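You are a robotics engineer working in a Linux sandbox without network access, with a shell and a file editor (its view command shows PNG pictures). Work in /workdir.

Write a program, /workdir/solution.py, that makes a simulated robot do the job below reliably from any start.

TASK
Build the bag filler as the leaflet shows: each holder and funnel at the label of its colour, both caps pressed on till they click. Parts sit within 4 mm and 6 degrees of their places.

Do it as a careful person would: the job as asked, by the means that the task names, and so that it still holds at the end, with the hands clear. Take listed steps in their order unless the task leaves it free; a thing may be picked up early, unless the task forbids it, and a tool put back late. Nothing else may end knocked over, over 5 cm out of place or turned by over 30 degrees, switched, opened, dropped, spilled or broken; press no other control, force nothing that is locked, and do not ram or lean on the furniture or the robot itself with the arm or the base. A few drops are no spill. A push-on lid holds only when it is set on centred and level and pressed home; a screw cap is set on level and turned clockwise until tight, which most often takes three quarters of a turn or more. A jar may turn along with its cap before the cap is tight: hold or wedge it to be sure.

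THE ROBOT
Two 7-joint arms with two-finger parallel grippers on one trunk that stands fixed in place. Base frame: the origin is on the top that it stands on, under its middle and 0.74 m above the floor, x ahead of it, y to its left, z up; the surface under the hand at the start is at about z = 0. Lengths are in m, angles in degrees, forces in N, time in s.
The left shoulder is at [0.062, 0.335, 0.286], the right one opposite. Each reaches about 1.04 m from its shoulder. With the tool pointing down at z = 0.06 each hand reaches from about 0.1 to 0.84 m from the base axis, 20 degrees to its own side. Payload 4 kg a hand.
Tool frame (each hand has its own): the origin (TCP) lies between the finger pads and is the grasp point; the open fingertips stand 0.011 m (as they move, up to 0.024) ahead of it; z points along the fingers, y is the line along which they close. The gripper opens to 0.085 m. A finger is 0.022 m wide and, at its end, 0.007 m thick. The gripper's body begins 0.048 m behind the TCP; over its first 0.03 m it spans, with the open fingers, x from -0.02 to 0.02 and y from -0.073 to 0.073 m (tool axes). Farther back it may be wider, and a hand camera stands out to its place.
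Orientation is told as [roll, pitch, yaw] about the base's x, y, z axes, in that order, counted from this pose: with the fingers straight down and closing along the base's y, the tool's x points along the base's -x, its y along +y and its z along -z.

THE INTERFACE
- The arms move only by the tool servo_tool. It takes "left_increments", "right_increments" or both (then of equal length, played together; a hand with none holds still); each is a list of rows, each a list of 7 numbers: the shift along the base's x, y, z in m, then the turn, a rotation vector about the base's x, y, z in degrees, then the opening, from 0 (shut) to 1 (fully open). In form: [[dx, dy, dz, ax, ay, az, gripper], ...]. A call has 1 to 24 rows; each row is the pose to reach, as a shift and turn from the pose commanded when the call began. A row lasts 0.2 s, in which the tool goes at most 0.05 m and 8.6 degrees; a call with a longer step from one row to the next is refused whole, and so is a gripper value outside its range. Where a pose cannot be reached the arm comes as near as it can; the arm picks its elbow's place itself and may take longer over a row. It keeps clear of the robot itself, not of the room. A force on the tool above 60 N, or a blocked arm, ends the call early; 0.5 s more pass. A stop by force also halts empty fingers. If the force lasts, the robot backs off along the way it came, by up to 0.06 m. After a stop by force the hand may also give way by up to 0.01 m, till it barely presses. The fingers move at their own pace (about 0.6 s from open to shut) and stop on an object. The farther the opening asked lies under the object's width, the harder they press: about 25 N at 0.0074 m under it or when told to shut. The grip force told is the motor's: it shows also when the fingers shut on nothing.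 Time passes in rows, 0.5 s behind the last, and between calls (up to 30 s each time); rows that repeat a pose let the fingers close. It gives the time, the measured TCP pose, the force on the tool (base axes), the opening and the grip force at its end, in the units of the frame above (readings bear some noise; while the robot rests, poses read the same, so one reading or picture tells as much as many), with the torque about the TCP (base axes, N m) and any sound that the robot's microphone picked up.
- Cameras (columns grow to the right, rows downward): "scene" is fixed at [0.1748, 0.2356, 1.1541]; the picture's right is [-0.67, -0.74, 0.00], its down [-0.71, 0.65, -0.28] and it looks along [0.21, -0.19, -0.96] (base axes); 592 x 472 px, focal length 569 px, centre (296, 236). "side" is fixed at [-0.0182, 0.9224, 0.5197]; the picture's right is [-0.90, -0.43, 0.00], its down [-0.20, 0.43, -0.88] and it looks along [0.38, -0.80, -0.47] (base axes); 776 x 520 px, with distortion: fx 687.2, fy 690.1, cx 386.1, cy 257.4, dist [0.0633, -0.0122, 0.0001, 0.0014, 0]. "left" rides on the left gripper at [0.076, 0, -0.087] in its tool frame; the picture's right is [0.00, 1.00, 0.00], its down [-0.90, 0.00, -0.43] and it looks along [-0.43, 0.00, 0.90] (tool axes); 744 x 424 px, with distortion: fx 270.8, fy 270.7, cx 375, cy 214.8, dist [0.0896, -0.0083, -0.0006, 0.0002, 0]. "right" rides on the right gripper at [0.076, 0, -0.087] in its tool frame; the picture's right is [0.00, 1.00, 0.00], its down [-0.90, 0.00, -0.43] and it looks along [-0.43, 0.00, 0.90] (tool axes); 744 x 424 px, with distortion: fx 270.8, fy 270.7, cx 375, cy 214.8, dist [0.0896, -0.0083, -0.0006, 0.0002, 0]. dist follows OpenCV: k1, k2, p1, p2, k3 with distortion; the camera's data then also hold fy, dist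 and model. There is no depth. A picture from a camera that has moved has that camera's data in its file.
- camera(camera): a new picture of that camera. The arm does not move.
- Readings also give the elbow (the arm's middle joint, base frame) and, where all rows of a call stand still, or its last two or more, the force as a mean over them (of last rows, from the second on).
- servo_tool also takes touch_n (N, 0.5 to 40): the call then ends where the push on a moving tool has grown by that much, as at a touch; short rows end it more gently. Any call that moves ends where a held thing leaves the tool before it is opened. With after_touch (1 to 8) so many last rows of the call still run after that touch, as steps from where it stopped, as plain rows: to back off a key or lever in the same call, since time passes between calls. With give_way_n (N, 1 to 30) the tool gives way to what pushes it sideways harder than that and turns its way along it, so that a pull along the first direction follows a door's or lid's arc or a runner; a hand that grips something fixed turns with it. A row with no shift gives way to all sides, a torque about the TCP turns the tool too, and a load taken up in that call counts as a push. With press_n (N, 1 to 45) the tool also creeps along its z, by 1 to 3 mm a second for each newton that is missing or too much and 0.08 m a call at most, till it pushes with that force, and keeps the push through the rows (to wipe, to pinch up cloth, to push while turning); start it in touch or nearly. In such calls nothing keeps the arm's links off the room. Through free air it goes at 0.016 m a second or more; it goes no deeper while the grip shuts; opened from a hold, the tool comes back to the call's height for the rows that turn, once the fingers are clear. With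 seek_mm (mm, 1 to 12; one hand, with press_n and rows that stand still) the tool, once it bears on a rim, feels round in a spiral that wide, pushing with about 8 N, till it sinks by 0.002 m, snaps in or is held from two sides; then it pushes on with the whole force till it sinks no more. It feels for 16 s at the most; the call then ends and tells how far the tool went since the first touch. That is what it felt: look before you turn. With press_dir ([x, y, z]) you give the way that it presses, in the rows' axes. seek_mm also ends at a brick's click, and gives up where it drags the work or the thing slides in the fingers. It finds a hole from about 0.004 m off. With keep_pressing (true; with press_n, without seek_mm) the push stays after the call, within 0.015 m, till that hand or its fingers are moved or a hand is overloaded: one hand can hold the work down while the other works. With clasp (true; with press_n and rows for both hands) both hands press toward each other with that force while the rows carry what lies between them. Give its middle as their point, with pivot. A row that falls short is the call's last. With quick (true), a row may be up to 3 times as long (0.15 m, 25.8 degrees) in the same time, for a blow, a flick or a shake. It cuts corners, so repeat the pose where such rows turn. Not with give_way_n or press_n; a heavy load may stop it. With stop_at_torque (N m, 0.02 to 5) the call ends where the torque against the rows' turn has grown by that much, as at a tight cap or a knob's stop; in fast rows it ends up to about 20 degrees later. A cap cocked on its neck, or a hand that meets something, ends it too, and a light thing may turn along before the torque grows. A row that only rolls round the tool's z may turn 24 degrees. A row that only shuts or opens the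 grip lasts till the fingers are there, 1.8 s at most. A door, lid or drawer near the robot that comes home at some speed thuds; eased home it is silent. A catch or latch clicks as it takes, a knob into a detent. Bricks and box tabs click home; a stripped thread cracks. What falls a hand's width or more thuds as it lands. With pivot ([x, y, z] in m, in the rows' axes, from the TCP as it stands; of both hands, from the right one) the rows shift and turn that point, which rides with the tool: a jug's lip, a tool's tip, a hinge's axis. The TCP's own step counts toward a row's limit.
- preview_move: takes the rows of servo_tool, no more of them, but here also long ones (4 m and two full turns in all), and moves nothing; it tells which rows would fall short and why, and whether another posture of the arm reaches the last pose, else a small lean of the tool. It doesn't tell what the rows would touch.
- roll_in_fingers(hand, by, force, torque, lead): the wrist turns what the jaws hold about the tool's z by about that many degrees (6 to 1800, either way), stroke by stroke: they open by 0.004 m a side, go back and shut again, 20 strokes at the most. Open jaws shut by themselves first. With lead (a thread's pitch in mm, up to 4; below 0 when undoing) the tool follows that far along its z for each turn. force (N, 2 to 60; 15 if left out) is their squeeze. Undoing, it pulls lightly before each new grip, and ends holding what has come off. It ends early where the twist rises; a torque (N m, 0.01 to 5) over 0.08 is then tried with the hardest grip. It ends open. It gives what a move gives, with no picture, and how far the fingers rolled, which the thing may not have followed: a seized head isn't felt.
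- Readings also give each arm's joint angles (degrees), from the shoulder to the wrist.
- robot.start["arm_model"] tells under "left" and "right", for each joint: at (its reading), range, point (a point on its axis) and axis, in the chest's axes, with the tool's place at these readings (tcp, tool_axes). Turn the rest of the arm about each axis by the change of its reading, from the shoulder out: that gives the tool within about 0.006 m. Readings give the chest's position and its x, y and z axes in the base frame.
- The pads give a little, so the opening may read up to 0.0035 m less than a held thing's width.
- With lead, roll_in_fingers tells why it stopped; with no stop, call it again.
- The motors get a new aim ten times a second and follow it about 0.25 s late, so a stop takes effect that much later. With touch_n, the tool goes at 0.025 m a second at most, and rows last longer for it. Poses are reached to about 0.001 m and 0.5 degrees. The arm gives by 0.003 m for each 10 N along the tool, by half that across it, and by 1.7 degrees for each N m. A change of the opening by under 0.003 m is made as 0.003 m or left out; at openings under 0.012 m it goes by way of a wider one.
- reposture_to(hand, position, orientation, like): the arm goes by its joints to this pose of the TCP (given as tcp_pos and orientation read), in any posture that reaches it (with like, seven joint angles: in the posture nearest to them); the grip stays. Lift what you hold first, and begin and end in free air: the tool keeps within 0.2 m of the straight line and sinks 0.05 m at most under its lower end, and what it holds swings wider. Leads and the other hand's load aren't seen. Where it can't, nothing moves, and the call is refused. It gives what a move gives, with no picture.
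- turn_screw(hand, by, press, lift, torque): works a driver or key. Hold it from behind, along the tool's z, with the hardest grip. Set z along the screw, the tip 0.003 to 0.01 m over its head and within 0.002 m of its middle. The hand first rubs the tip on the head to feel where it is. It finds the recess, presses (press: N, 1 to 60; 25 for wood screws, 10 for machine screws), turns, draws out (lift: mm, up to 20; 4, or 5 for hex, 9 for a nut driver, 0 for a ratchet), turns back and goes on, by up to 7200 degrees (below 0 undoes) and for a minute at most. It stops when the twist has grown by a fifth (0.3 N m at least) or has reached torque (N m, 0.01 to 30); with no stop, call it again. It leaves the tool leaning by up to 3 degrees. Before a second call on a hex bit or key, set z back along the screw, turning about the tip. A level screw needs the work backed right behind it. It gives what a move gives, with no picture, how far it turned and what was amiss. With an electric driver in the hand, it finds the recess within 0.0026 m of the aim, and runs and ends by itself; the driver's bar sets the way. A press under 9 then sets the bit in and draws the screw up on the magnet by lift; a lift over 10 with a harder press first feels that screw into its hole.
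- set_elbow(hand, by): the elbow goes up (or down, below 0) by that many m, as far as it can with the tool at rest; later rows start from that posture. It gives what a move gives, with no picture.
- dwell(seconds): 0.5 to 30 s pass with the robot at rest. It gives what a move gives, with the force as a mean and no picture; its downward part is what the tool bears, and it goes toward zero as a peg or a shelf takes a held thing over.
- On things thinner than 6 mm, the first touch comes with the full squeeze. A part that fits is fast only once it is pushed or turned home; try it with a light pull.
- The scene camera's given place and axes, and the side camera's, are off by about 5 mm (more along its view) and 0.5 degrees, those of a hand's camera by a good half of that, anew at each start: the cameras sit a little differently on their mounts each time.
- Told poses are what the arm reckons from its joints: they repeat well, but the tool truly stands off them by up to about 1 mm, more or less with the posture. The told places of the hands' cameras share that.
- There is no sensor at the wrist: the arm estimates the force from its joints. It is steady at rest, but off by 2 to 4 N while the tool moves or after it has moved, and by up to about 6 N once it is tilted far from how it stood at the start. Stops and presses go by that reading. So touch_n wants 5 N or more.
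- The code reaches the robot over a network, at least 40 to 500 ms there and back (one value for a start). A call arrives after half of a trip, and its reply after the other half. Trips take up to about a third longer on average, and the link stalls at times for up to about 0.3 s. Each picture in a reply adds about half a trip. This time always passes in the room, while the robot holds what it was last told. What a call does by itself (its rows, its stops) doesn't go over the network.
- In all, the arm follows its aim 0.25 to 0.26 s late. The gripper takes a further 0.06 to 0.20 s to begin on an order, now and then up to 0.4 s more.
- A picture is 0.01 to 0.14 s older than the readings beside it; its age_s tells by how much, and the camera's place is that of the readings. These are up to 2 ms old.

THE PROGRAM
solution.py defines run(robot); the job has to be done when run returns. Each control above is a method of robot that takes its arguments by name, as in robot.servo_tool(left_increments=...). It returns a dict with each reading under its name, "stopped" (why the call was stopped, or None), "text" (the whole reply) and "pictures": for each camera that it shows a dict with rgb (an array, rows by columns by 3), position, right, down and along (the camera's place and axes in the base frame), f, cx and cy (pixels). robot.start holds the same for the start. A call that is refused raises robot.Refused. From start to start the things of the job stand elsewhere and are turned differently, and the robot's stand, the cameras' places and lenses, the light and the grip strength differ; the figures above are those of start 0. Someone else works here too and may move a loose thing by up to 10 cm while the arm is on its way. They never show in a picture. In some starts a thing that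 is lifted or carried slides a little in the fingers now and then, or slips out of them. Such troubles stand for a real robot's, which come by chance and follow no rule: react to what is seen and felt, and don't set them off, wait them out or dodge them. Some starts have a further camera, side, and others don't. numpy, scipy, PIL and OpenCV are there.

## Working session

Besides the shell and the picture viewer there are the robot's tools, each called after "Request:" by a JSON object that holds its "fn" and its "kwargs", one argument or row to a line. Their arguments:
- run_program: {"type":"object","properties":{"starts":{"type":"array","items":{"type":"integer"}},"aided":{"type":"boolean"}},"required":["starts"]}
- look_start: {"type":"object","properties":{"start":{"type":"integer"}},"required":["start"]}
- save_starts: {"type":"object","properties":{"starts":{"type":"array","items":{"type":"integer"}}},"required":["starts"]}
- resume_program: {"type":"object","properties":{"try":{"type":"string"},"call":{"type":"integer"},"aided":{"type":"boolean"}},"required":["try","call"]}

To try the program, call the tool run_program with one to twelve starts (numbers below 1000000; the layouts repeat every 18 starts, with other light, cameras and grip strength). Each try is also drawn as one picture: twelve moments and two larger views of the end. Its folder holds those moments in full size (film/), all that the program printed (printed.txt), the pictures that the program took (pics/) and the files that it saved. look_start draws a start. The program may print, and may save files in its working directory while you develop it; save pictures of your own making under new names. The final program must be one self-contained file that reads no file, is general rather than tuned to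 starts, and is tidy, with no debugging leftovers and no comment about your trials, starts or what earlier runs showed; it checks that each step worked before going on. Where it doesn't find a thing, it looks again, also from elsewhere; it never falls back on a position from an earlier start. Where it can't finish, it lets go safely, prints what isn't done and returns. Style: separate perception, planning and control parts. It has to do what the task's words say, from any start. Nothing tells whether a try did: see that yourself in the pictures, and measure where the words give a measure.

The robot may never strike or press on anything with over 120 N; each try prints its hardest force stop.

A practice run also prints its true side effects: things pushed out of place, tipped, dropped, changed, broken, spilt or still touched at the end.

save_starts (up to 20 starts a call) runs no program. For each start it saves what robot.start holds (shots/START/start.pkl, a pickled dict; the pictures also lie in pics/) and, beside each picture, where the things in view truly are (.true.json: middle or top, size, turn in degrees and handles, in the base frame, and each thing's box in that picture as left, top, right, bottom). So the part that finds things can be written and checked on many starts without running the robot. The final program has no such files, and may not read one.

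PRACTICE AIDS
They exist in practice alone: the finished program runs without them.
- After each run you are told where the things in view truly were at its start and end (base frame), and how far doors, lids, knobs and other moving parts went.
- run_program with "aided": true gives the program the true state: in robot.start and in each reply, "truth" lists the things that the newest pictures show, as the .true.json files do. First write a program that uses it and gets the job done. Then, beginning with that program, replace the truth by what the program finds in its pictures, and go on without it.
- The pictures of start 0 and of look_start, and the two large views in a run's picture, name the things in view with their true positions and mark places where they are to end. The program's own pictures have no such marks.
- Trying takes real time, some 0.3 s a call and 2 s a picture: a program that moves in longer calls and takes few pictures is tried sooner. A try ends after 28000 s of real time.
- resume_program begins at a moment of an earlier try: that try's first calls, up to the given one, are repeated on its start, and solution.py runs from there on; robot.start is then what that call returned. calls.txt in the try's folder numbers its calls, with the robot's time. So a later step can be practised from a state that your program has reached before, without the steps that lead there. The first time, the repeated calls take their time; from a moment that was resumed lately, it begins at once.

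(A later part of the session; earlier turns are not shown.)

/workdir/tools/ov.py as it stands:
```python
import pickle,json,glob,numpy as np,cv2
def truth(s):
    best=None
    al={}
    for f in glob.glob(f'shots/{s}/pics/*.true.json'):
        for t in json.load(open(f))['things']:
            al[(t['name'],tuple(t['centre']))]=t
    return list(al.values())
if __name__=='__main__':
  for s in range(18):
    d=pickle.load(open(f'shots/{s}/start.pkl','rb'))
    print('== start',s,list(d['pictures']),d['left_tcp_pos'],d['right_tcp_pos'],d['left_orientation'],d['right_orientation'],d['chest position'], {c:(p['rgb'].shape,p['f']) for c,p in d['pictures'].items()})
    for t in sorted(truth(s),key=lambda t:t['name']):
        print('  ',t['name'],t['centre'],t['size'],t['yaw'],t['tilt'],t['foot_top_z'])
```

```bash
cd /workdir; python3 tools/ov.py > view/ov.txt; sed -n '150,400p' view/ov.txt | awk '/^==/{print substr($0,1,170);next}{print}' | sed -E 's/\[0.[0-9]+, 0.[0-9]+, 0.[0-9]+\] (-?[0-9.]+ [0-9]+ \[)/\1/'
```

```text
   upright [0.511, 0.514, 0.078] -93.0 0 [0.008, 0.148]
   upright [0.507, 0.439, 0.078] -93.0 0 [0.008, 0.148]
   yellow bag holder [0.222, -0.203, 0.034] 12.0 0 [0.008, 0.06]
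   yellow funnel [0.411, -0.413, 0.05] -30.0 0 [0.008, 0.092]
== start 9 ['scene', 'right', 'left', 'side'] [0.5491, 0.4522, 0.2249] [0.3759, -0.0149, 0.2584] [0.1, 0.0, 0.1] [0.0, 0.0, 0.0] [0.0002, -0.0001, 0.2858] {'scene': ((472
   filler base [0.317, 0.277, 0.013] 6.0 0 [0.0, 0.026]
   filler leaflet [0.621, 0.251, 0.133] -89.0 0 [0.0, 0.265]
   funnel deck [0.282, 0.457, 0.021] -13.0 0 [0.016, 0.026]
   green bag holder [0.201, -0.079, 0.034] 43.0 0 [0.008, 0.06]
   green funnel [0.471, 0.054, 0.05] -103.0 0 [0.008, 0.092]
   locking cap [0.233, 0.679, 0.018] 177.0 0 [0.008, 0.027]
   locking cap [0.262, 0.559, 0.018] -137.0 0 [0.008, 0.027]
   red bag holder [0.248, -0.183, 0.034] -97.0 0 [0.008, 0.06]
   red funnel [0.412, -0.068, 0.05] 22.0 0 [0.008, 0.092]
   stopper [0.183, -0.178, 0.047] 162.0 0 [0.008, 0.086]
   stopper [0.277, -0.082, 0.047] 58.0 0 [0.008, 0.086]
   stopper [0.301, -0.145, 0.047] -178.0 0 [0.008, 0.086]
   upright [0.391, 0.616, 0.078] -103.0 0 [0.008, 0.148]
   upright [0.374, 0.543, 0.078] -103.0 0 [0.008, 0.148]
   yellow bag holder [0.236, 0.028, 0.034] -92.0 0 [0.008, 0.06]
   yellow funnel [0.48, -0.191, 0.05] -150.0 0 [0.008, 0.092]
== start 10 ['scene', 'right', 'left', 'side'] [0.4498, 0.0962, 0.2242] [0.4498, -0.4374, 0.2663] [0.1, 0.0, 0.0] [0.0, -0.1, 0.0] [-0.0001, 0.0001, 0.286] {'scene': ((47
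   filler base [0.236, 0.051, 0.013] -85.0 0 [0.0, 0.026]
   filler leaflet [0.573, 0.028, 0.133] -90.0 0 [0.0, 0.265]
   funnel deck [0.294, 0.3, 0.021] -1.0 0 [0.016, 0.026]
   green bag holder [0.18, -0.293, 0.034] 87.0 0 [0.008, 0.06]
   green funnel [0.352, -0.197, 0.05] 93.0 0 [0.008, 0.092]
   locking cap [0.206, 0.52, 0.018] 82.0 0 [0.008, 0.027]
   locking cap [0.312, 0.421, 0.018] 1.0 0 [0.008, 0.027]
   red bag holder [0.17, -0.429, 0.032] -78.0 12 [0.0, 0.063]
   red funnel [0.395, -0.28, 0.05] -90.0 0 [0.008, 0.092]
   stopper [0.256, -0.219, 0.047] -126.0 0 [0.008, 0.086]
   stopper [0.532, -0.327, 0.013] 128.0 97 [-0.009, 0.035]
   stopper [0.247, -0.35, 0.047] -48.0 0 [0.008, 0.086]
   upright [0.367, 0.478, 0.078] -91.0 0 [0.008, 0.148]
   upright [0.366, 0.403, 0.078] -91.0 0 [0.008, 0.148]
   yellow bag holder [0.174, -0.177, 0.034] -172.0 0 [0.008, 0.06]
   yellow funnel [0.358, -0.456, 0.023] 122.0 77 [-0.022, 0.067]
== start 11 ['scene', 'right', 'left', 'side'] [0.3733, 0.047, 0.293] [0.4539, -0.4864, 0.2244] [0.0, 0.0, 0.0] [0.0, 0.0, 0.0] [0.0002, 0.0, 0.2859] {'scene': ((472, 592
   filler base [0.362, 0.049, 0.013] -93.0 0 [0.0, 0.026]
   filler leaflet [0.62, 0.05, 0.133] -90.0 0 [0.0, 0.265]
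   funnel deck [0.333, 0.309, 0.021] 7.0 0 [0.016, 0.026]
   green bag holder [0.207, -0.287, 0.034] -5.0 0 [0.008, 0.06]
   green funnel [0.324, -0.244, 0.05] -41.0 0 [0.008, 0.092]
   locking cap [0.31, 0.524, 0.018] 10.0 0 [0.008, 0.027]
   locking cap [0.224, 0.458, 0.018] -143.0 0 [0.008, 0.027]
   red bag holder [0.24, -0.368, 0.034] -90.0 0 [0.008, 0.06]
   red funnel [0.445, -0.28, 0.05] -90.0 0 [0.008, 0.092]
   stopper [0.378, -0.386, 0.047] -131.0 0 [0.008, 0.086]
   stopper [0.124, -0.385, 0.013] -85.0 97 [-0.009, 0.035]
   stopper [0.292, -0.368, 0.047] 135.0 0 [0.008, 0.086]
   upright [0.379, 0.496, 0.078] -83.0 0 [0.008, 0.148]
   upright [0.389, 0.422, 0.078] -83.0 0 [0.008, 0.148]
   yellow bag holder [0.2, -0.166, 0.034] 35.0 0 [0.008, 0.06]
   yellow funnel [0.496, -0.372, 0.05] 3.0 0 [0.008, 0.092]
== start 12 ['scene', 'right', 'left', 'side'] [0.5043, 0.2021, 0.2256] [0.4315, -0.1619, 0.2627] [-0.1, 0.0, 0.0] [-0.1, -0.2, 0.1] [-0.0, -0.0, 0.2857] {'scene': ((472,
   filler base [0.297, 0.142, 0.013] 123.0 0 [0.0, 0.026]
   filler leaflet [0.62, 0.15, 0.133] -90.0 0 [0.0, 0.265]
   funnel deck [0.346, 0.405, 0.021] 1.0 0 [0.016, 0.026]
   green bag holder [0.227, -0.165, 0.034] -144.0 0 [0.008, 0.06]
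   green funnel [0.445, -0.092, 0.05] -90.0 0 [0.008, 0.092]
   locking cap [0.266, 0.614, 0.018] 84.0 0 [0.008, 0.027]
   locking cap [0.167, 0.49, 0.011] 102.0 86 [-0.004, 0.027]
   red bag holder [0.25, -0.235, 0.034] 23.0 0 [0.008, 0.06]
   red funnel [0.471, -0.193, 0.05] -157.0 0 [0.008, 0.092]
   stopper [0.384, -0.074, 0.047] 176.0 0 [0.008, 0.086]
   stopper [0.304, -0.295, 0.047] 79.0 0 [0.008, 0.086]
   stopper [0.379, -0.291, 0.047] -49.0 0 [0.008, 0.086]
   upright [0.412, 0.586, 0.078] -89.0 0 [0.008, 0.148]
   upright [0.414, 0.511, 0.078] -89.0 0 [0.008, 0.148]
   yellow bag holder [0.269, -0.078, 0.034] 156.0 0 [0.008, 0.06]
   yellow funnel [0.466, -0.289, 0.05] -23.0 0 [0.008, 0.092]
== start 13 ['scene', 'right', 'left', 'side'] [0.366, 0.0888, 0.2256] [0.4123, -0.2041, 0.2253] [0.0, -0.1, 0.1] [0.0, 0.0, 0.1] [0.0001, -0.0, 0.286] {'scene': ((472, 5
   filler base [0.285, 0.113, 0.013] 178.0 0 [0.0, 0.026]
   filler leaflet [0.57, 0.1, 0.133] -90.0 0 [0.0, 0.265]
   funnel deck [0.287, 0.36, 0.021] -1.0 0 [0.016, 0.026]
   green bag holder [0.134, -0.254, 0.034] 18.0 0 [0.008, 0.06]
   green funnel [0.376, -0.145, 0.05] -89.0 0 [0.008, 0.092]
   locking cap [0.132, 0.56, 0.018] 113.0 0 [0.008, 0.027]
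   locking cap [0.188, 0.419, 0.018] 179.0 0 [0.008, 0.027]
   red bag holder [0.157, -0.382, 0.032] 144.0 13 [0.0, 0.064]
   red funnel [0.484, -0.224, 0.023] 149.0 77 [-0.022, 0.067]
   stopper [0.28, -0.176, 0.047] -33.0 0 [0.008, 0.086]
   stopper [0.256, -0.267, 0.047] 94.0 0 [0.008, 0.086]
   stopper [0.226, -0.345, 0.047] -25.0 0 [0.008, 0.086]
   upright [0.361, 0.539, 0.078] -91.0 0 [0.008, 0.148]
   upright [0.359, 0.464, 0.078] -91.0 0 [0.008, 0.148]
   yellow bag holder [0.156, -0.13, 0.034] 148.0 0 [0.008, 0.06]
   yellow funnel [0.35, -0.332, 0.05] 155.0 0 [0.008, 0.092]
== start 14 ['scene', 'right', 'left', 'side'] [0.4996, 0.2143, 0.2257] [0.4197, -0.1876, 0.2558] [0.0, -0.1, 0.0] [0.0, -0.1, 0.1] [-0.0001, -0.0001, 0.2859] {'scene': (
   filler base [0.324, 0.136, 0.013] 14.0 0 [0.0, 0.026]
   filler leaflet [0.623, 0.172, 0.133] -89.0 0 [0.0, 0.265]
   funnel deck [0.338, 0.395, 0.021] 6.0 0 [0.016, 0.026]
   green bag holder [0.221, -0.228, 0.034] -123.0 0 [0.008, 0.06]
   green funnel [0.445, -0.122, 0.05] -90.0 0 [0.008, 0.092]
   locking cap [0.202, 0.579, 0.018] 109.0 0 [0.008, 0.027]
   locking cap [0.328, 0.526, 0.018] 158.0 0 [0.008, 0.027]
   red bag holder [0.197, -0.319, 0.034] 130.0 0 [0.008, 0.06]
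   red funnel [0.445, -0.21, 0.05] -90.0 0 [0.008, 0.092]
   stopper [0.265, -0.308, 0.047] -113.0 0 [0.008, 0.086]
   stopper [0.589, -0.189, 0.013] -54.0 97 [-0.009, 0.035]
   stopper [0.296, -0.186, 0.047] -42.0 0 [0.008, 0.086]
   upright [0.39, 0.581, 0.078] -84.0 0 [0.008, 0.148]
   upright [0.397, 0.506, 0.078] -84.0 0 [0.008, 0.148]
   yellow bag holder [0.229, -0.085, 0.034] 38.0 0 [0.008, 0.06]
   yellow funnel [0.383, -0.287, 0.05] 171.0 0 [0.008, 0.092]
== start 15 ['scene', 'right', 'left', 'side'] [0.5342, 0.0947, 0.225] [0.4858, -0.3668, 0.2456] [0.0, 0.1, -0.1] [0.0, 0.0, 0.0] [0.0003, 0.0, 0.2858] {'scene': ((472, 5
   filler base [0.412, -0.002, 0.013] 80.0 0 [0.0, 0.026]
   filler leaflet [0.62, 0.0, 0.133] -90.0 0 [0.0, 0.265]
   funnel deck [0.341, 0.286, 0.021] 4.0 0 [0.016, 0.026]
   green bag holder [0.204, -0.33, 0.034] 34.0 0 [0.008, 0.06]
   green funnel [0.445, -0.242, 0.05] -90.0 0 [0.008, 0.092]
   locking cap [0.275, 0.441, 0.018] -124.0 0 [0.008, 0.027]
   locking cap [0.333, 0.403, 0.018] -82.0 0 [0.008, 0.027]
   red bag holder [0.274, -0.446, 0.034] 116.0 0 [0.008, 0.06]
   red funnel [0.445, -0.33, 0.05] -90.0 0 [0.008, 0.092]
   stopper [0.308, -0.239, 0.047] -168.0 0 [0.008, 0.086]
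   stopper [0.272, -0.305, 0.047] -60.0 0 [0.008, 0.086]
   stopper [0.379, -0.386, 0.047] -120.0 0 [0.008, 0.086]
   upright [0.399, 0.471, 0.078] -86.0 0 [0.008, 0.148]
   upright [0.404, 0.396, 0.078] -86.0 0 [0.008, 0.148]
   yellow bag holder [0.24, -0.242, 0.034] -90.0 0 [0.008, 0.06]
   yellow funnel [0.456, -0.464, 0.05] -55.0 0 [0.008, 0.092]
== start 16 ['scene', 'right', 'left', 'side'] [0.5506, 0.3122, 0.2783] [0.5082, -0.1927, 0.2253] [0.1, -0.1, 0.0] [0.0, 0.0, 0.0] [-0.0001, 0.0, 0.2857] {'scene': ((472,
   filler base [0.357, 0.148, 0.013] -121.0 0 [0.0, 0.026]
   filler leaflet [0.62, 0.15, 0.133] -90.0 0 [0.0, 0.265]
   funnel deck [0.329, 0.401, 0.021] -1.0 0 [0.016, 0.026]
   green bag holder [0.208, -0.152, 0.034] 83.0 0 [0.008, 0.06]
   green funnel [0.426, -0.102, 0.05] -88.0 0 [0.008, 0.092]
   locking cap [0.258, 0.614, 0.018] 76.0 0 [0.008, 0.027]
   locking cap [0.325, 0.463, 0.018] -167.0 0 [0.008, 0.027]
   red bag holder [0.259, -0.274, 0.034] -92.0 0 [0.008, 0.06]
   red funnel [0.357, -0.207, 0.05] 89.0 0 [0.008, 0.092]
   stopper [0.182, -0.321, 0.047] 63.0 0 [0.008, 0.086]
   stopper [0.28, -0.188, 0.047] -135.0 0 [0.008, 0.086]
   stopper [0.36, -0.11, 0.047] 34.0 0 [0.008, 0.086]
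   upright [0.402, 0.579, 0.078] -91.0 0 [0.008, 0.148]
   upright [0.401, 0.504, 0.078] -91.0 0 [0.008, 0.148]
   yellow bag holder [0.247, -0.082, 0.034] -92.0 0 [0.008, 0.06]
   yellow funnel [0.437, -0.302, 0.05] 58.0 0 [0.008, 0.092]
== start 17 ['scene', 'right', 'left', 'side'] [0.4428, 0.1239, 0.2614] [0.3136, -0.2073, 0.3244] [0.0, 0.0, 0.0] [0.0, -0.1, 0.1] [0.0001, 0.0001, 0.2857] {'scene': ((47
   filler base [0.387, 0.106, 0.013] -69.0 0 [0.0, 0.026]
   filler leaflet [0.62, 0.1, 0.133] -90.0 0 [0.0, 0.265]
   funnel deck [0.35, 0.345, 0.021] 0.0 0 [0.016, 0.026]
   green bag holder [0.24, -0.23, 0.034] -90.0 0 [0.008, 0.06]
   green funnel [0.466, -0.124, 0.05] 8.0 0 [0.008, 0.092]
   locking cap [0.436, 0.562, 0.018] 133.0 0 [0.008, 0.027]
   locking cap [0.416, 0.491, 0.018] -148.0 0 [0.008, 0.027]
   red bag holder [0.21, -0.308, 0.034] -30.0 0 [0.008, 0.06]
   red funnel [0.55, -0.25, 0.023] 129.0 77 [-0.022, 0.067]
   stopper [0.287, -0.232, 0.047] -85.0 0 [0.008, 0.086]
   stopper [0.383, -0.297, 0.047] -109.0 0 [0.008, 0.086]
   stopper [0.328, -0.379, 0.039] -112.0 0 [0.0, 0.078]
   upright [0.42, 0.525, 0.078] -90.0 0 [0.008, 0.148]
   upright [0.42, 0.45, 0.078] -90.0 0 [0.008, 0.148]
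   yellow bag holder [0.203, -0.146, 0.034] -67.0 0 [0.008, 0.06]
   yellow funnel [0.502, -0.35, 0.05] -38.0 0 [0.008, 0.092]
```

```bash
cd /workdir; cat > tools/mont.py <<'E'
import sys,cv2,numpy as np
def mont(ims,cols,w=None):
    if w: ims=[cv2.resize(i,(w,int(i.shape[0]*w/i.shape[1])),interpolation=cv2.INTER_AREA if w<i.shape[1] else cv2.INTER_CUBIC) for i in ims]
    H=max(i.shape[0] for i in ims);W=max(i.shape[1] for i in ims)
    rows=(len(ims)+cols-1)//cols
    o=np.zeros((rows*H,cols*W,3),np.uint8)
    for k,i in enumerate(ims):
        o[k//cols*H:k//cols*H+i.shape[0],k%cols*W:k%cols*W+i.shape[1]]=i
    return o
if __name__=='__main__':
    out,cols,w=sys.argv[1],int(sys.argv[2]),int(sys.argv[3])
    ims=[]
    for f in sys.argv[4:]:
        i=cv2.imread(f); cv2.putText(i,f[-34:],(3,14),0,0.5,(0,255,255),1); ims.append(i)
    cv2.imwrite(out,mont(ims,cols,w or None))
E
python3 tools/mont.py view/a.png 3 660 shots/{0,1,2,3,4,5,6,7,8}/pics/000_side.png; python3 tools/mont.py view/b.png 3 660 shots/{9,10,11,12,13,14,15,16,17}/pics/000_side.png
```

```text
(no output)
```

View /workdir/view/a.png

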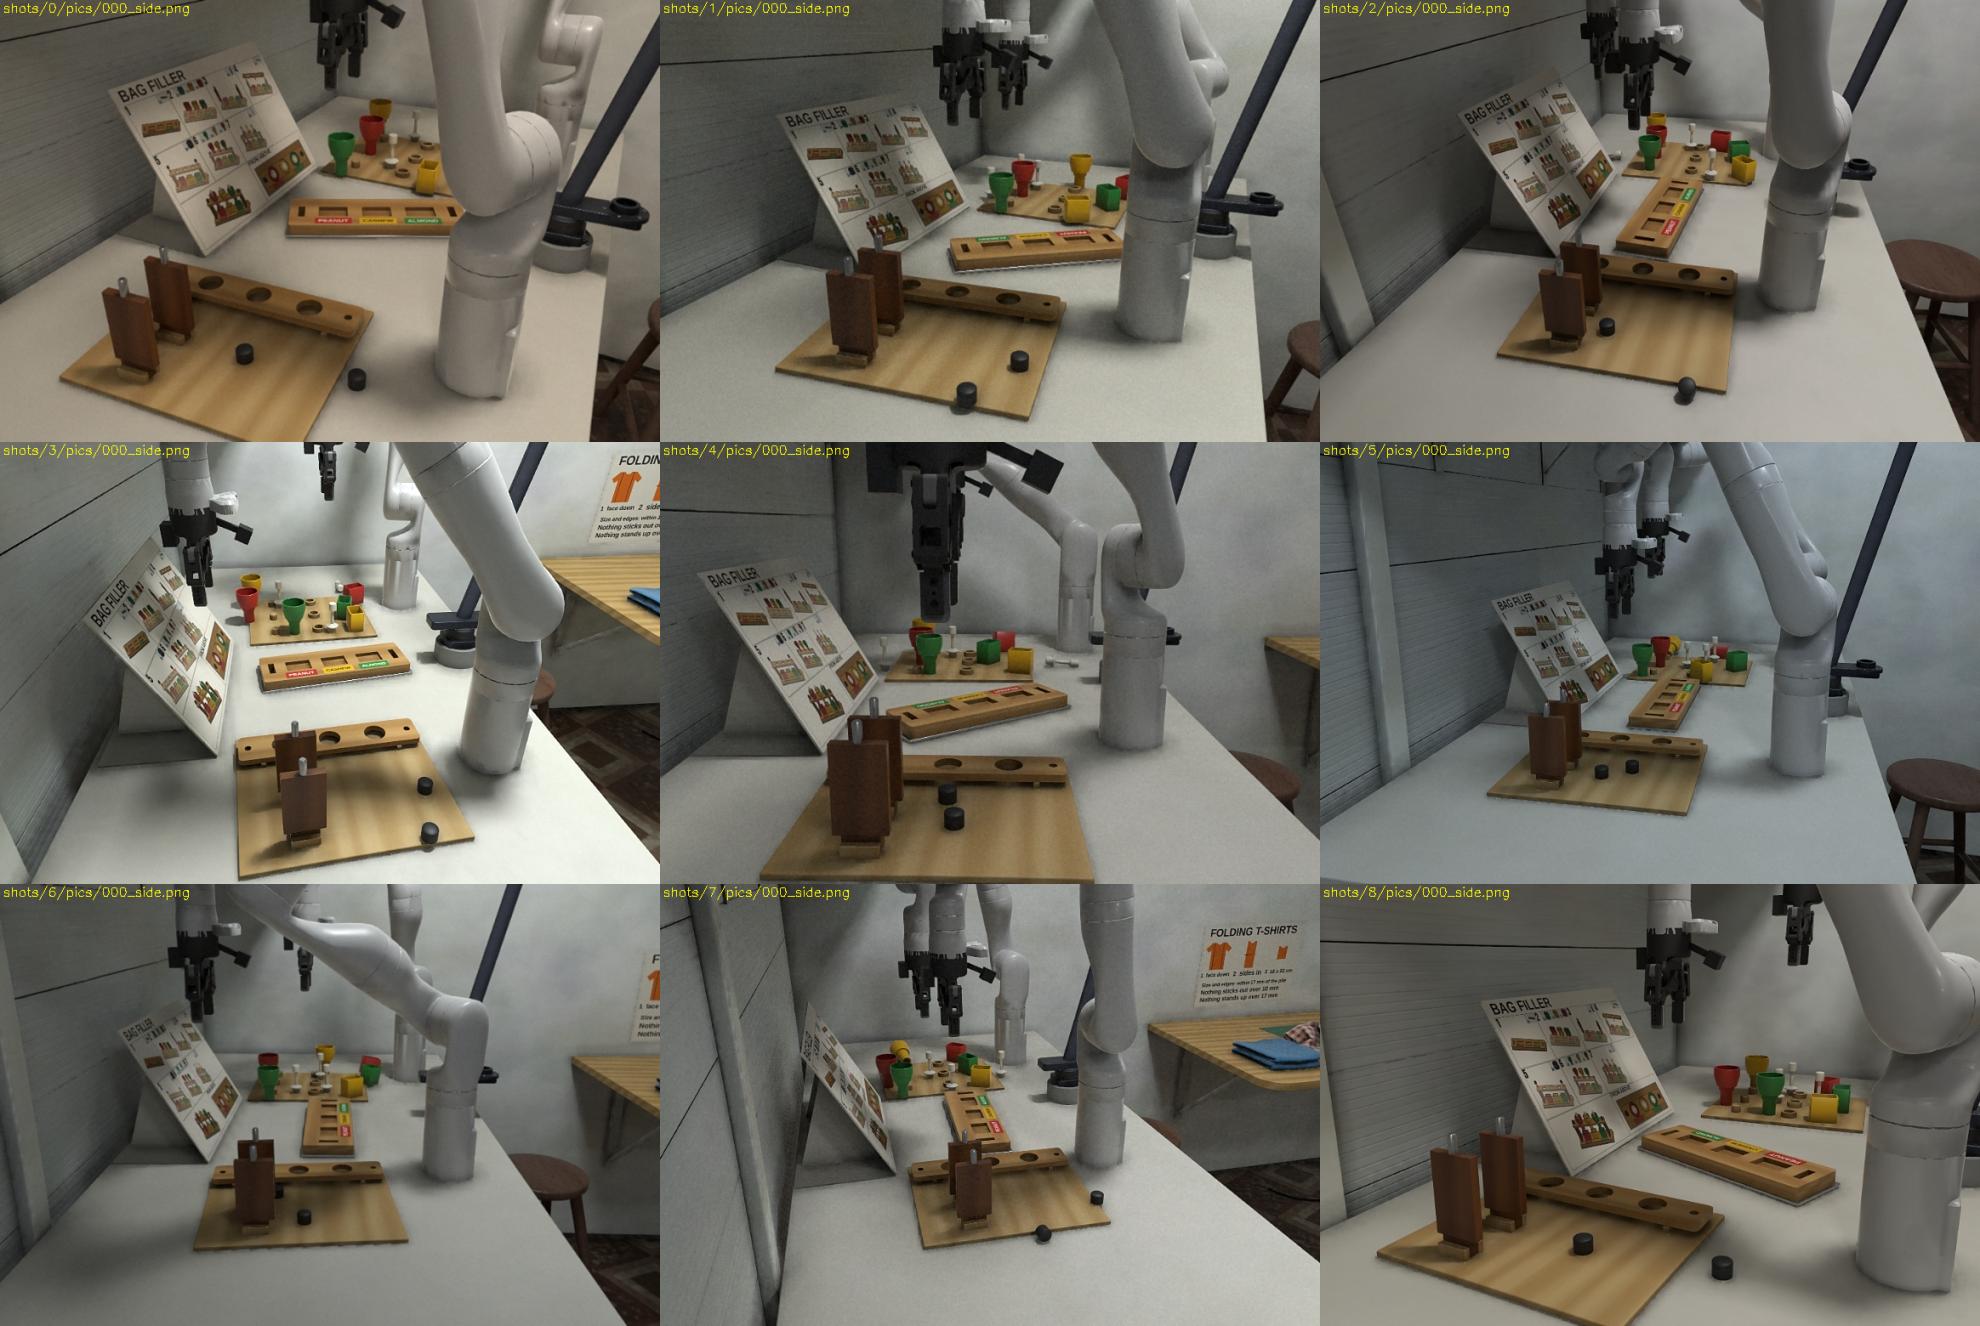

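View /workdir/view/b.png

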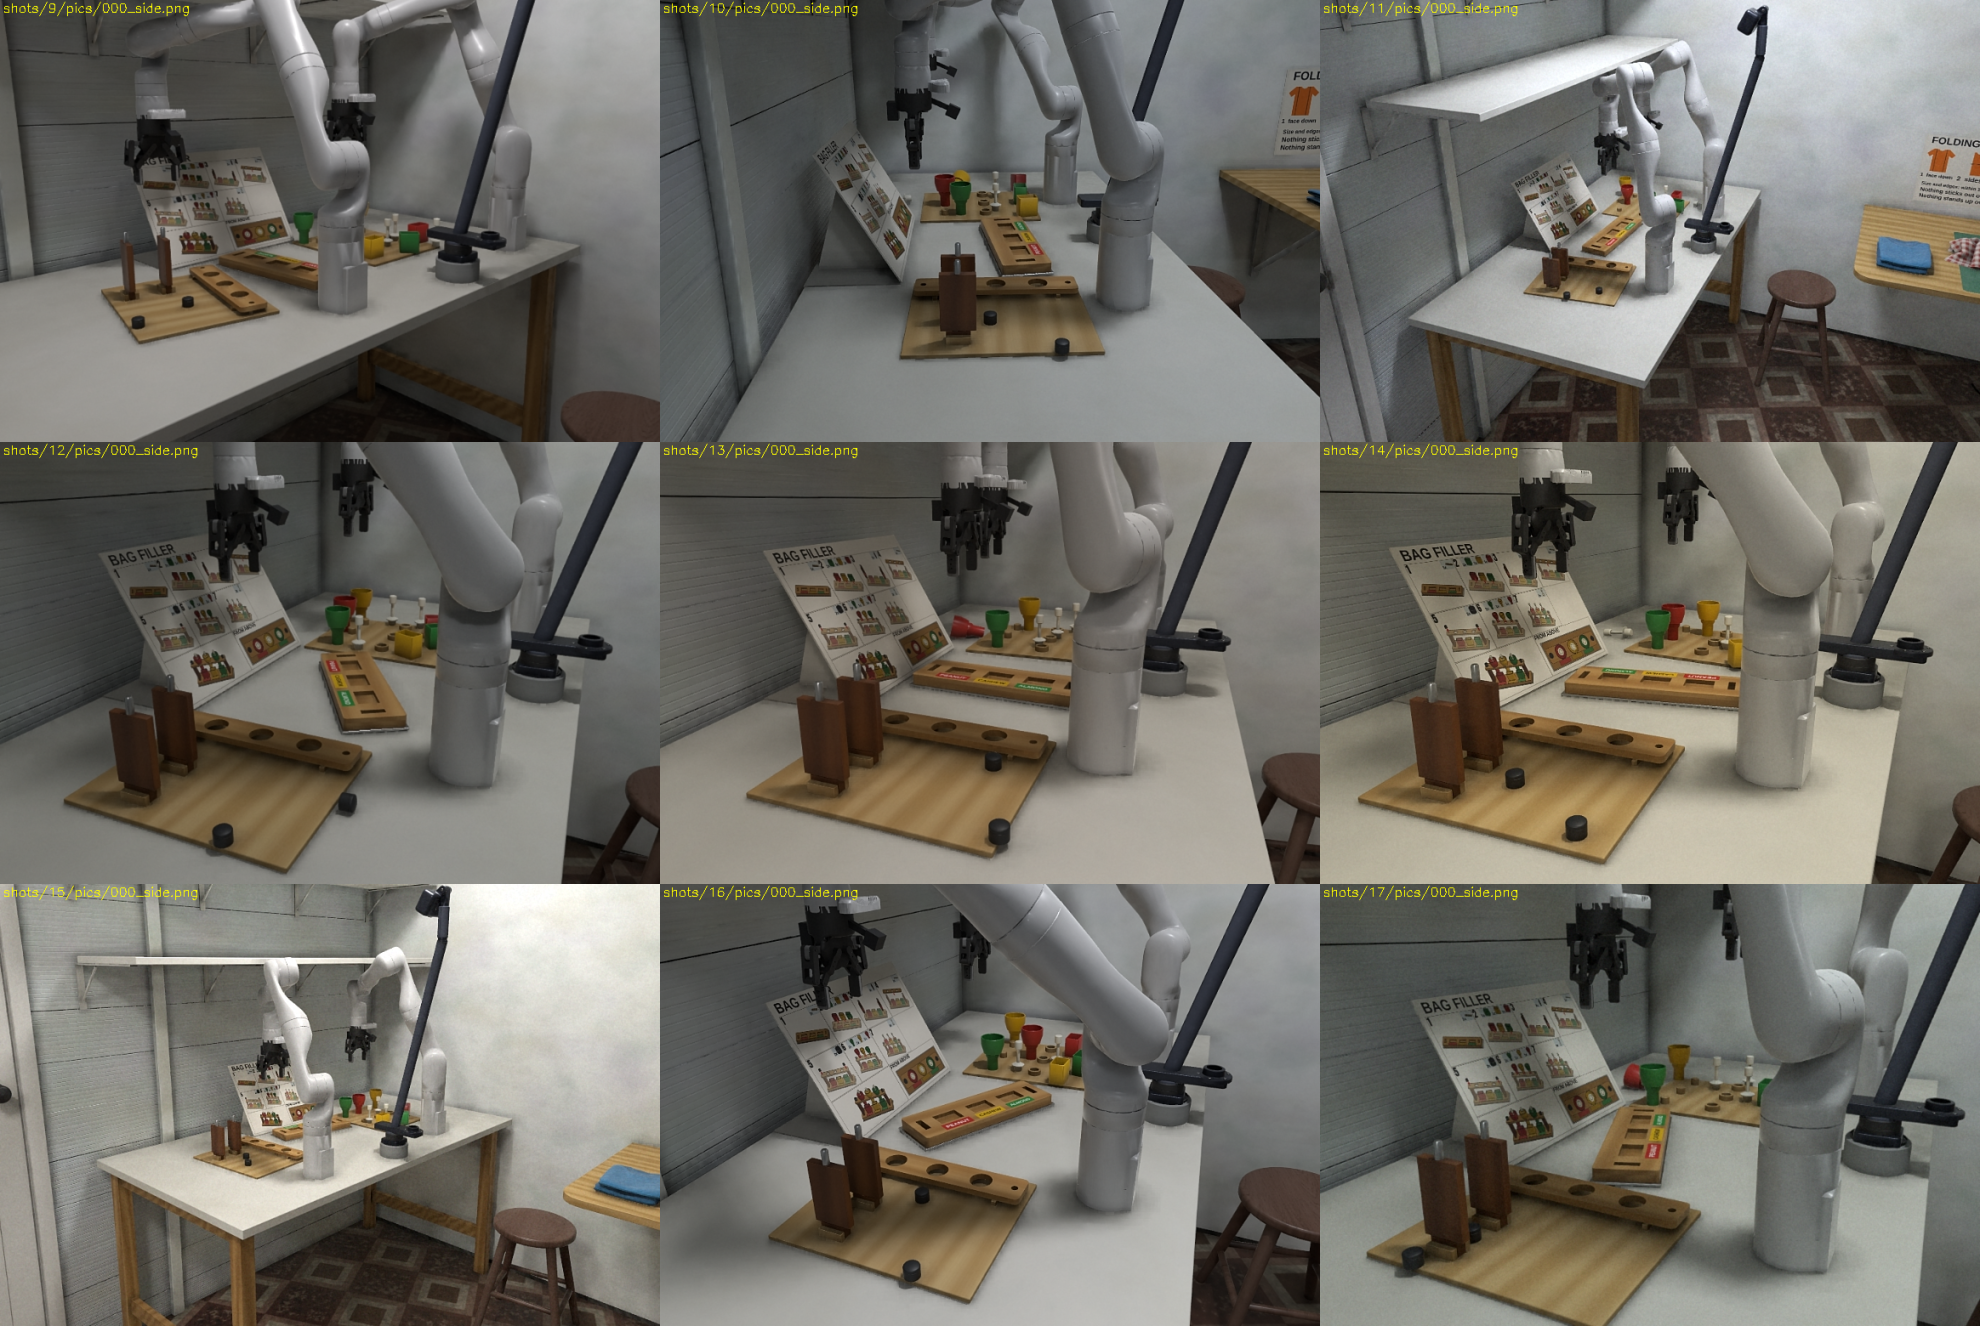

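```bash
cd /workdir; cat > tools/explib.py <<'E'
import numpy as np, cv2, pickle, math
from scipy.spatial.transform import Rotation as Rot
R0=np.diag([-1.,1.,-1.])
def ori(r=0,p=0,y=0): return Rot.from_euler('xyz',[r,p,y],degrees=True).as_matrix()@R0
class Arm:
    def __init__(s,robot,h):
        s.r=robot;s.h=h;s.last=robot.start
        s.p=np.array(robot.start[h+'_tcp_pos']);s.R=ori(*robot.start[h+'_orientation']);s.g=min(1,robot.start[h+'_grip_width']/0.085)
    def go(s,p=None,R=None,g=None,v=0.04,w=8,hold=1,**kw):
        p=s.p if p is None else np.array(p,float);R=s.R if R is None else R
        if g is not None:s.g=g
        rv=Rot.from_matrix(R@s.R.T).as_rotvec(degrees=True);d=p-s.p
        n=max(1,int(math.ceil(max(np.linalg.norm(d)/v,np.linalg.norm(rv)/w))))
        k=0
        while k<n:
            m=min(22,n-k)
            rows=[[*(d*(i+1)/n),*(rv*(i+1)/n),s.g] for i in range(m)]
            k+=m
            if k==n: rows+=[rows[-1]]*hold
            o=s.r.servo_tool(**{s.h+'_increments':[[float(x) for x in r] for r in rows]},**kw)
            if o['stopped']:
                print('STOP',o['stopped']);s.p=np.array(o[s.h+'_tcp_pos']);s.R=ori(*o[s.h+'_orientation']);s.last=o;return o
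        s.p=p;s.R=R;s.last=o
        print(s.h,'cmd',p.round(4),'got',o[s.h+'_tcp_pos'],o[s.h+'_orientation'],'F',o[s.h+'_force'],'w',o[s.h+'_grip_width'],'J',o[s.h+'_joint angles'],'t',o['time'],list(o['pictures']))
        return o
    def snap(s,name):
        o=s.r.camera(camera=s.h);pickle.dump(o,open(name+'.pkl','wb'));return o
E
cp tools/explib.py solution.py; cat >> solution.py <<'E'
def run(robot):
    L=Arm(robot,'left');R=Arm(robot,'right')
    print([m for m in dir(robot) if not m.startswith('_')])
    o=L.go([0.43,0.05,0.24],ori(0,-28,0));print(o['text']);print(o.keys())
    o=L.snap('l0');print(o['text']);print(o.keys())
    L.go([0.52,0.14,0.23],ori(0,-28,0));L.snap('l1')
    L.go([0.52,-0.04,0.23],ori(0,-28,0));L.snap('l2')
    L.go([0.47,-0.04,0.15],ori(0,-28,0));L.snap('l3')
    L.go([0.47,0.14,0.15],ori(0,-28,0));L.snap('l4')
    L.go([0.33,0.03,0.15],ori(0,25,0));L.snap('b0')
    L.go([0.33,0.03,0.22],ori(0,0,0));
    L.go([0.35,0.42,0.22],ori(0,0,0));L.snap('u0')
    R.go([0.35,-0.28,0.16],ori(0,0,0));R.snap('p0')
    print(robot.preview_move(left_increments=[[0.1,0,0,0,0,170,1]])['text'])
E
```

```text
(no output)
```

Request:
{"fn": "run_program", "kwargs": {
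  "starts": [0],
  "aided": true
}}

```text
start 0: the program ran to its end; ended at 26 s after 18 calls; force stops 0; side effects: none; picture: runs/002_start0/film.png
truly, at the start (base frame, m): filler base middle [0.311, 0.022, 0.013], turned -154.0 degrees; upright middle [0.429, 0.523, 0.078], turned -87.0 degrees; upright middle [0.433, 0.448, 0.078], turned -87.0 degrees; funnel deck middle [0.369, 0.339, 0.021], turned 3.0 degrees; red bag holder middle [0.178, -0.361, 0.032], turned 162.0 degrees; red funnel middle [0.445, -0.28, 0.05], turned -90.0 degrees; stopper middle [0.371, -0.22, 0.047], turned 149.0 degrees; yellow bag holder middle [0.268, -0.153, 0.034], turned 94.0 degrees; yellow funnel middle [0.474, -0.411, 0.05], turned -32.0 degrees; stopper middle [0.377, -0.401, 0.047], turned 105.0 degrees; green bag holder middle [0.177, -0.281, 0.032], turned -143.0 degrees; green funnel middle [0.46, -0.147, 0.05], turned -177.0 degrees; stopper middle [0.292, -0.382, 0.047], turned 25.0 degrees; locking cap middle [0.181, 0.417, 0.01], turned -152.0 degrees; locking cap middle [0.325, 0.446, 0.018], turned 8.0 degrees; filler leaflet middle [0.62, 0.05, 0.133], turned -90.0 degrees
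truly, at the end (base frame, m): filler base middle [0.311, 0.022, 0.013], turned -154.0 degrees; upright middle [0.429, 0.523, 0.078], turned -87.0 degrees; upright middle [0.433, 0.448, 0.078], turned -87.0 degrees; funnel deck middle [0.369, 0.339, 0.021], turned 3.0 degrees; red bag holder middle [0.178, -0.361, 0.032], turned 162.0 degrees; red funnel middle [0.445, -0.28, 0.05], turned -90.0 degrees; stopper middle [0.371, -0.22, 0.047], turned 149.0 degrees; yellow bag holder middle [0.268, -0.153, 0.034], turned 94.0 degrees; yellow funnel middle [0.474, -0.411, 0.05], turned -32.0 degrees; stopper middle [0.377, -0.401, 0.047], turned 105.0 degrees; green bag holder middle [0.177, -0.281, 0.032], turned -143.0 degrees; green funnel middle [0.46, -0.147, 0.05], turned -177.0 degrees; stopper middle [0.292, -0.382, 0.047], turned 25.0 degrees; locking cap middle [0.181, 0.417, 0.01], turned -152.0 degrees; locking cap middle [0.325, 0.446, 0.018], turned 8.0 degrees; funnel board middle [0.35, -0.28, 0.012], turned -90.0 degrees
eft_orientation: [-0.1, -27.6, 0.0]
left_force: [-1.4, 2.6, -0.6]
left_moment: [-0.29, -0.1, 0.02]
left_grip_width: 0.0853
left_grip_force: 0.1
left_joint angles: [35.7, 15.3, -18.8, 110.3, 39.5, 44.7, 100.7]
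left_elbow: [0.1521, 0.271, 0.6922]
right_tcp_pos: [0.2888, -0.2412, 0.3431]
right_orientation: [0.0, 0.0, 0.0]
right_force: [0.1, -0.1, -0.2]
right_moment: [0.0, 0.09, -0.04]
right_grip_width: 0.0853
right_grip_force: 0.0
right_joint angles: [87.1, -17.9, 48.1, 109.1, 13.3, 83.3, 138.0]
right_elbow: [0.0609, -0.4549, 0.6878]
left joints allow a turn about the tool's z of: [80.0, -360.0]
chest position: [-0.0001, -0.0, 0.2859]
chest axes: [[1.0, 0.0, 0.0], [0.0, 1.0, 0.0], [0.0, 0.0, 1.0]]
dict_keys(['stopped', 'text', 'time', 'left_tcp_pos', 'left_orientation', 'left_force', 'left_moment', 'left_grip_width', 'left_grip_force', 'left_joint angles', 'left_elbow', 'right_tcp_pos', 'right_orientation', 'right_force', 'right_moment', 'right_grip_width', 'right_grip_force', 'right_joint angles', 'right_elbow', "left joints allow a turn about the tool's z of", 'chest position', 'chest axes', 'truth', 'pictures'])
taken
dict_keys(['stopped', 'text', 'taken', 'truth', 'pictures'])
left cmd [0.52 0.14 0.23] got [0.5203, 0.1402, 0.2298] [-0.1, -27.6, 0.0] F [-0.4, 2.3, -1.2] w 0.0853 J [19.7, 16.8, -13.9, 110.0, 33.8, 34.2, 122.8] t 4.2 []
left cmd [ 0.52 -0.04  0.23] got [0.5196, -0.0406, 0.2297] [0.2, -28.0, -0.1] F [-0.5, 1.9, -1.3] w 0.0853 J [40.3, 30.8, -14.6, 87.9, 39.1, 50.5, 105.9] t 6.9 []
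left cmd [ 0.47 -0.04  0.15] got [0.4696, -0.0403, 0.1495] [0.1, -28.0, -0.1] F [-0.9, 1.4, 1.0] w 0.0853 J [48.7, 33.2, -8.4, 100.6, 46.5, 39.1, 89.9] t 9.0 []
left cmd [0.47 0.14 0.15] got [0.4697, 0.1405, 0.1497] [0.1, -28.0, -0.1] F [-0.2, 1.4, -0.9] w 0.0853 J [33.2, 20.3, -2.8, 124.8, 56.7, 20.4, 93.0] t 11.4 []
left cmd [0.33 0.03 0.15] got [0.3298, 0.0303, 0.1501] [0.0, 25.1, -0.1] F [-0.6, 0.9, -0.7] w 0.0853 J [14.2, 43.1, -38.2, 89.9, 7.0, 71.8, 128.9] t 14.5 []
left cmd [0.33 0.03 0.22] got [0.3298, 0.0297, 0.2205] [-0.3, -0.1, 0.0] F [-0.7, 2.5, -0.3] w 0.0853 J [20.2, 22.4, -37.6, 100.9, 15.2, 61.6, 117.0] t 16.9 []
left cmd [0.35 0.42 0.22] got [0.3503, 0.4202, 0.2197] [-0.2, 0.0, 0.0] F [-0.7, 2.2, 0.7] w 0.0853 J [-75.6, 17.7, -71.1, 116.5, 19.4, 59.1, 175.2] t 20.7 []
right cmd [ 0.35 -0.28  0.16] got [0.3495, -0.2804, 0.16] [0.0, 0.0, 0.0] F [-2.2, -0.7, -0.5] w 0.0853 J [22.9, 10.7, 15.6, 126.5, -4.3, 43.2, 175.5] t 25.0 []
every row is in reach
```

```bash
cd /workdir; ls -R runs/002_start0; head -c 1500 runs/002_start0/printed.txt; cat runs/002_start0/calls.txt | cut -c1-150; python3 -c "
import pickle,cv2,numpy as np
from tools.mont import mont
ims=[pickle.load(open(f'runs/002_start0/{n}.pkl','rb'))['pictures']['left']['rgb'][::-1,::-1,::-1] for n in ['l0','l1','l2','l3','l4']]
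cv2.imwrite('view/a.png',mont(ims[:4],2,1000))
"
```

```text
runs/002_start0:
b0.pkl
calls.txt
film
film.png
l0.pkl
l1.pkl
l2.pkl
l3.pkl
l4.pkl
p0.pkl
pics
printed.txt
solution.py
u0.pkl

runs/002_start0/film:
00_0s.png
01_0s.png
02_7s.png
03_7s.png
04_14s.png
05_14s.png
06_21s.png
07_21s.png
08_26s.png
09_26s.png
10_26s.png
11_26s.png

runs/002_start0/pics:
000_left.json
000_left.png
000_right.json
000_right.png
000_scene.json
000_scene.png
000_side.json
000_side.png
002_left.json
002_left.png
004_left.json
004_left.png
007_left.json
007_left.png
009_left.json
009_left.png
011_left.json
011_left.png
014_left.json
014_left.png
018_left.json
018_left.png
020_right.json
020_right.png
['Refused', 'start']
left cmd [0.43 0.05 0.24] got [0.4299, 0.0493, 0.2398] [-0.1, -27.6, 0.0] F [-1.4, 2.6, -0.6] w 0.0853 J [35.7, 15.3, -18.8, 110.3, 39.5, 44.7, 100.7] t 1.7 []
time: 1.7
left_tcp_pos: [0.4299, 0.0493, 0.2398]
left_orientation: [-0.1, -27.6, 0.0]
left_force: [-1.4, 2.6, -0.6]
left_moment: [-0.29, -0.1, 0.02]
left_grip_width: 0.0853
left_grip_force: 0.1
left_joint angles: [35.7, 15.3, -18.8, 110.3, 39.5, 44.7, 100.7]
left_elbow: [0.1521, 0.271, 0.6922]
right_tcp_pos: [0.2888, -0.2412, 0.3431]
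right_orientation: [0.0, 0.0, 0.0]
right_force: [0.1, -0.1, -0.2]
right_moment: [0.0, 0.09, -0.04]
right_grip_width: 0.0853
right_grip_force: 0.0
right_joint angles: [87.1, -17.9, 48.1, 109.1, 13.3, 83.3, 138.0]
right_elbow: [0.0609, -0.4549, 0.6878]
left joints allow a turn about the tool's z of: [80.0, -360.0]
chest position: [-0.0001, -0.0, 0.2859]
chest axes: [[1.0, 0.0, 0.0], [0.0, 1.0, 0.0], [0.0, 0.0, 1.0]]
dict_keys(['stopped', 'text', 'time', 'left_tcp_pos', 'left_orientation', 'left_force', 'left_moment', 'left_grip_width', 'left_grip_force', 'left_joint angles', 'left_elbow', 'right_tcp_pos', 'right_orientation', 'right_force', 'right_moment', 'right_grip_width', 'right_grip_force', 'right_joint angles', 'right_elbow', "left joints allow a turn about the tool's z of", 'chest position', 'chest axes', 'truth', 'pictures'])
taken
dict_keys(['stopped', 'text', 'taken', 'truth', 'pictures'])
left cmd [0.52 0.14 0.23] got [0.5203, 0.1402, 0.2298] [-0.1, -27.6, 0.01 1.7 s servo_tool
2 2.1 s camera
3 4.2 s servo_tool
4 4.5 s camera
5 6.9 s servo_tool
6 7.2 s camera
7 9.0 s servo_tool
8 9.2 s camera
9 11.4 s servo_tool
10 11.8 s camera
11 14.5 s servo_tool
12 14.9 s camera
13 16.9 s servo_tool
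14 20.7 s servo_tool
15 21.0 s camera
16 25.0 s servo_tool
17 25.3 s camera
18 25.8 s preview_move
```

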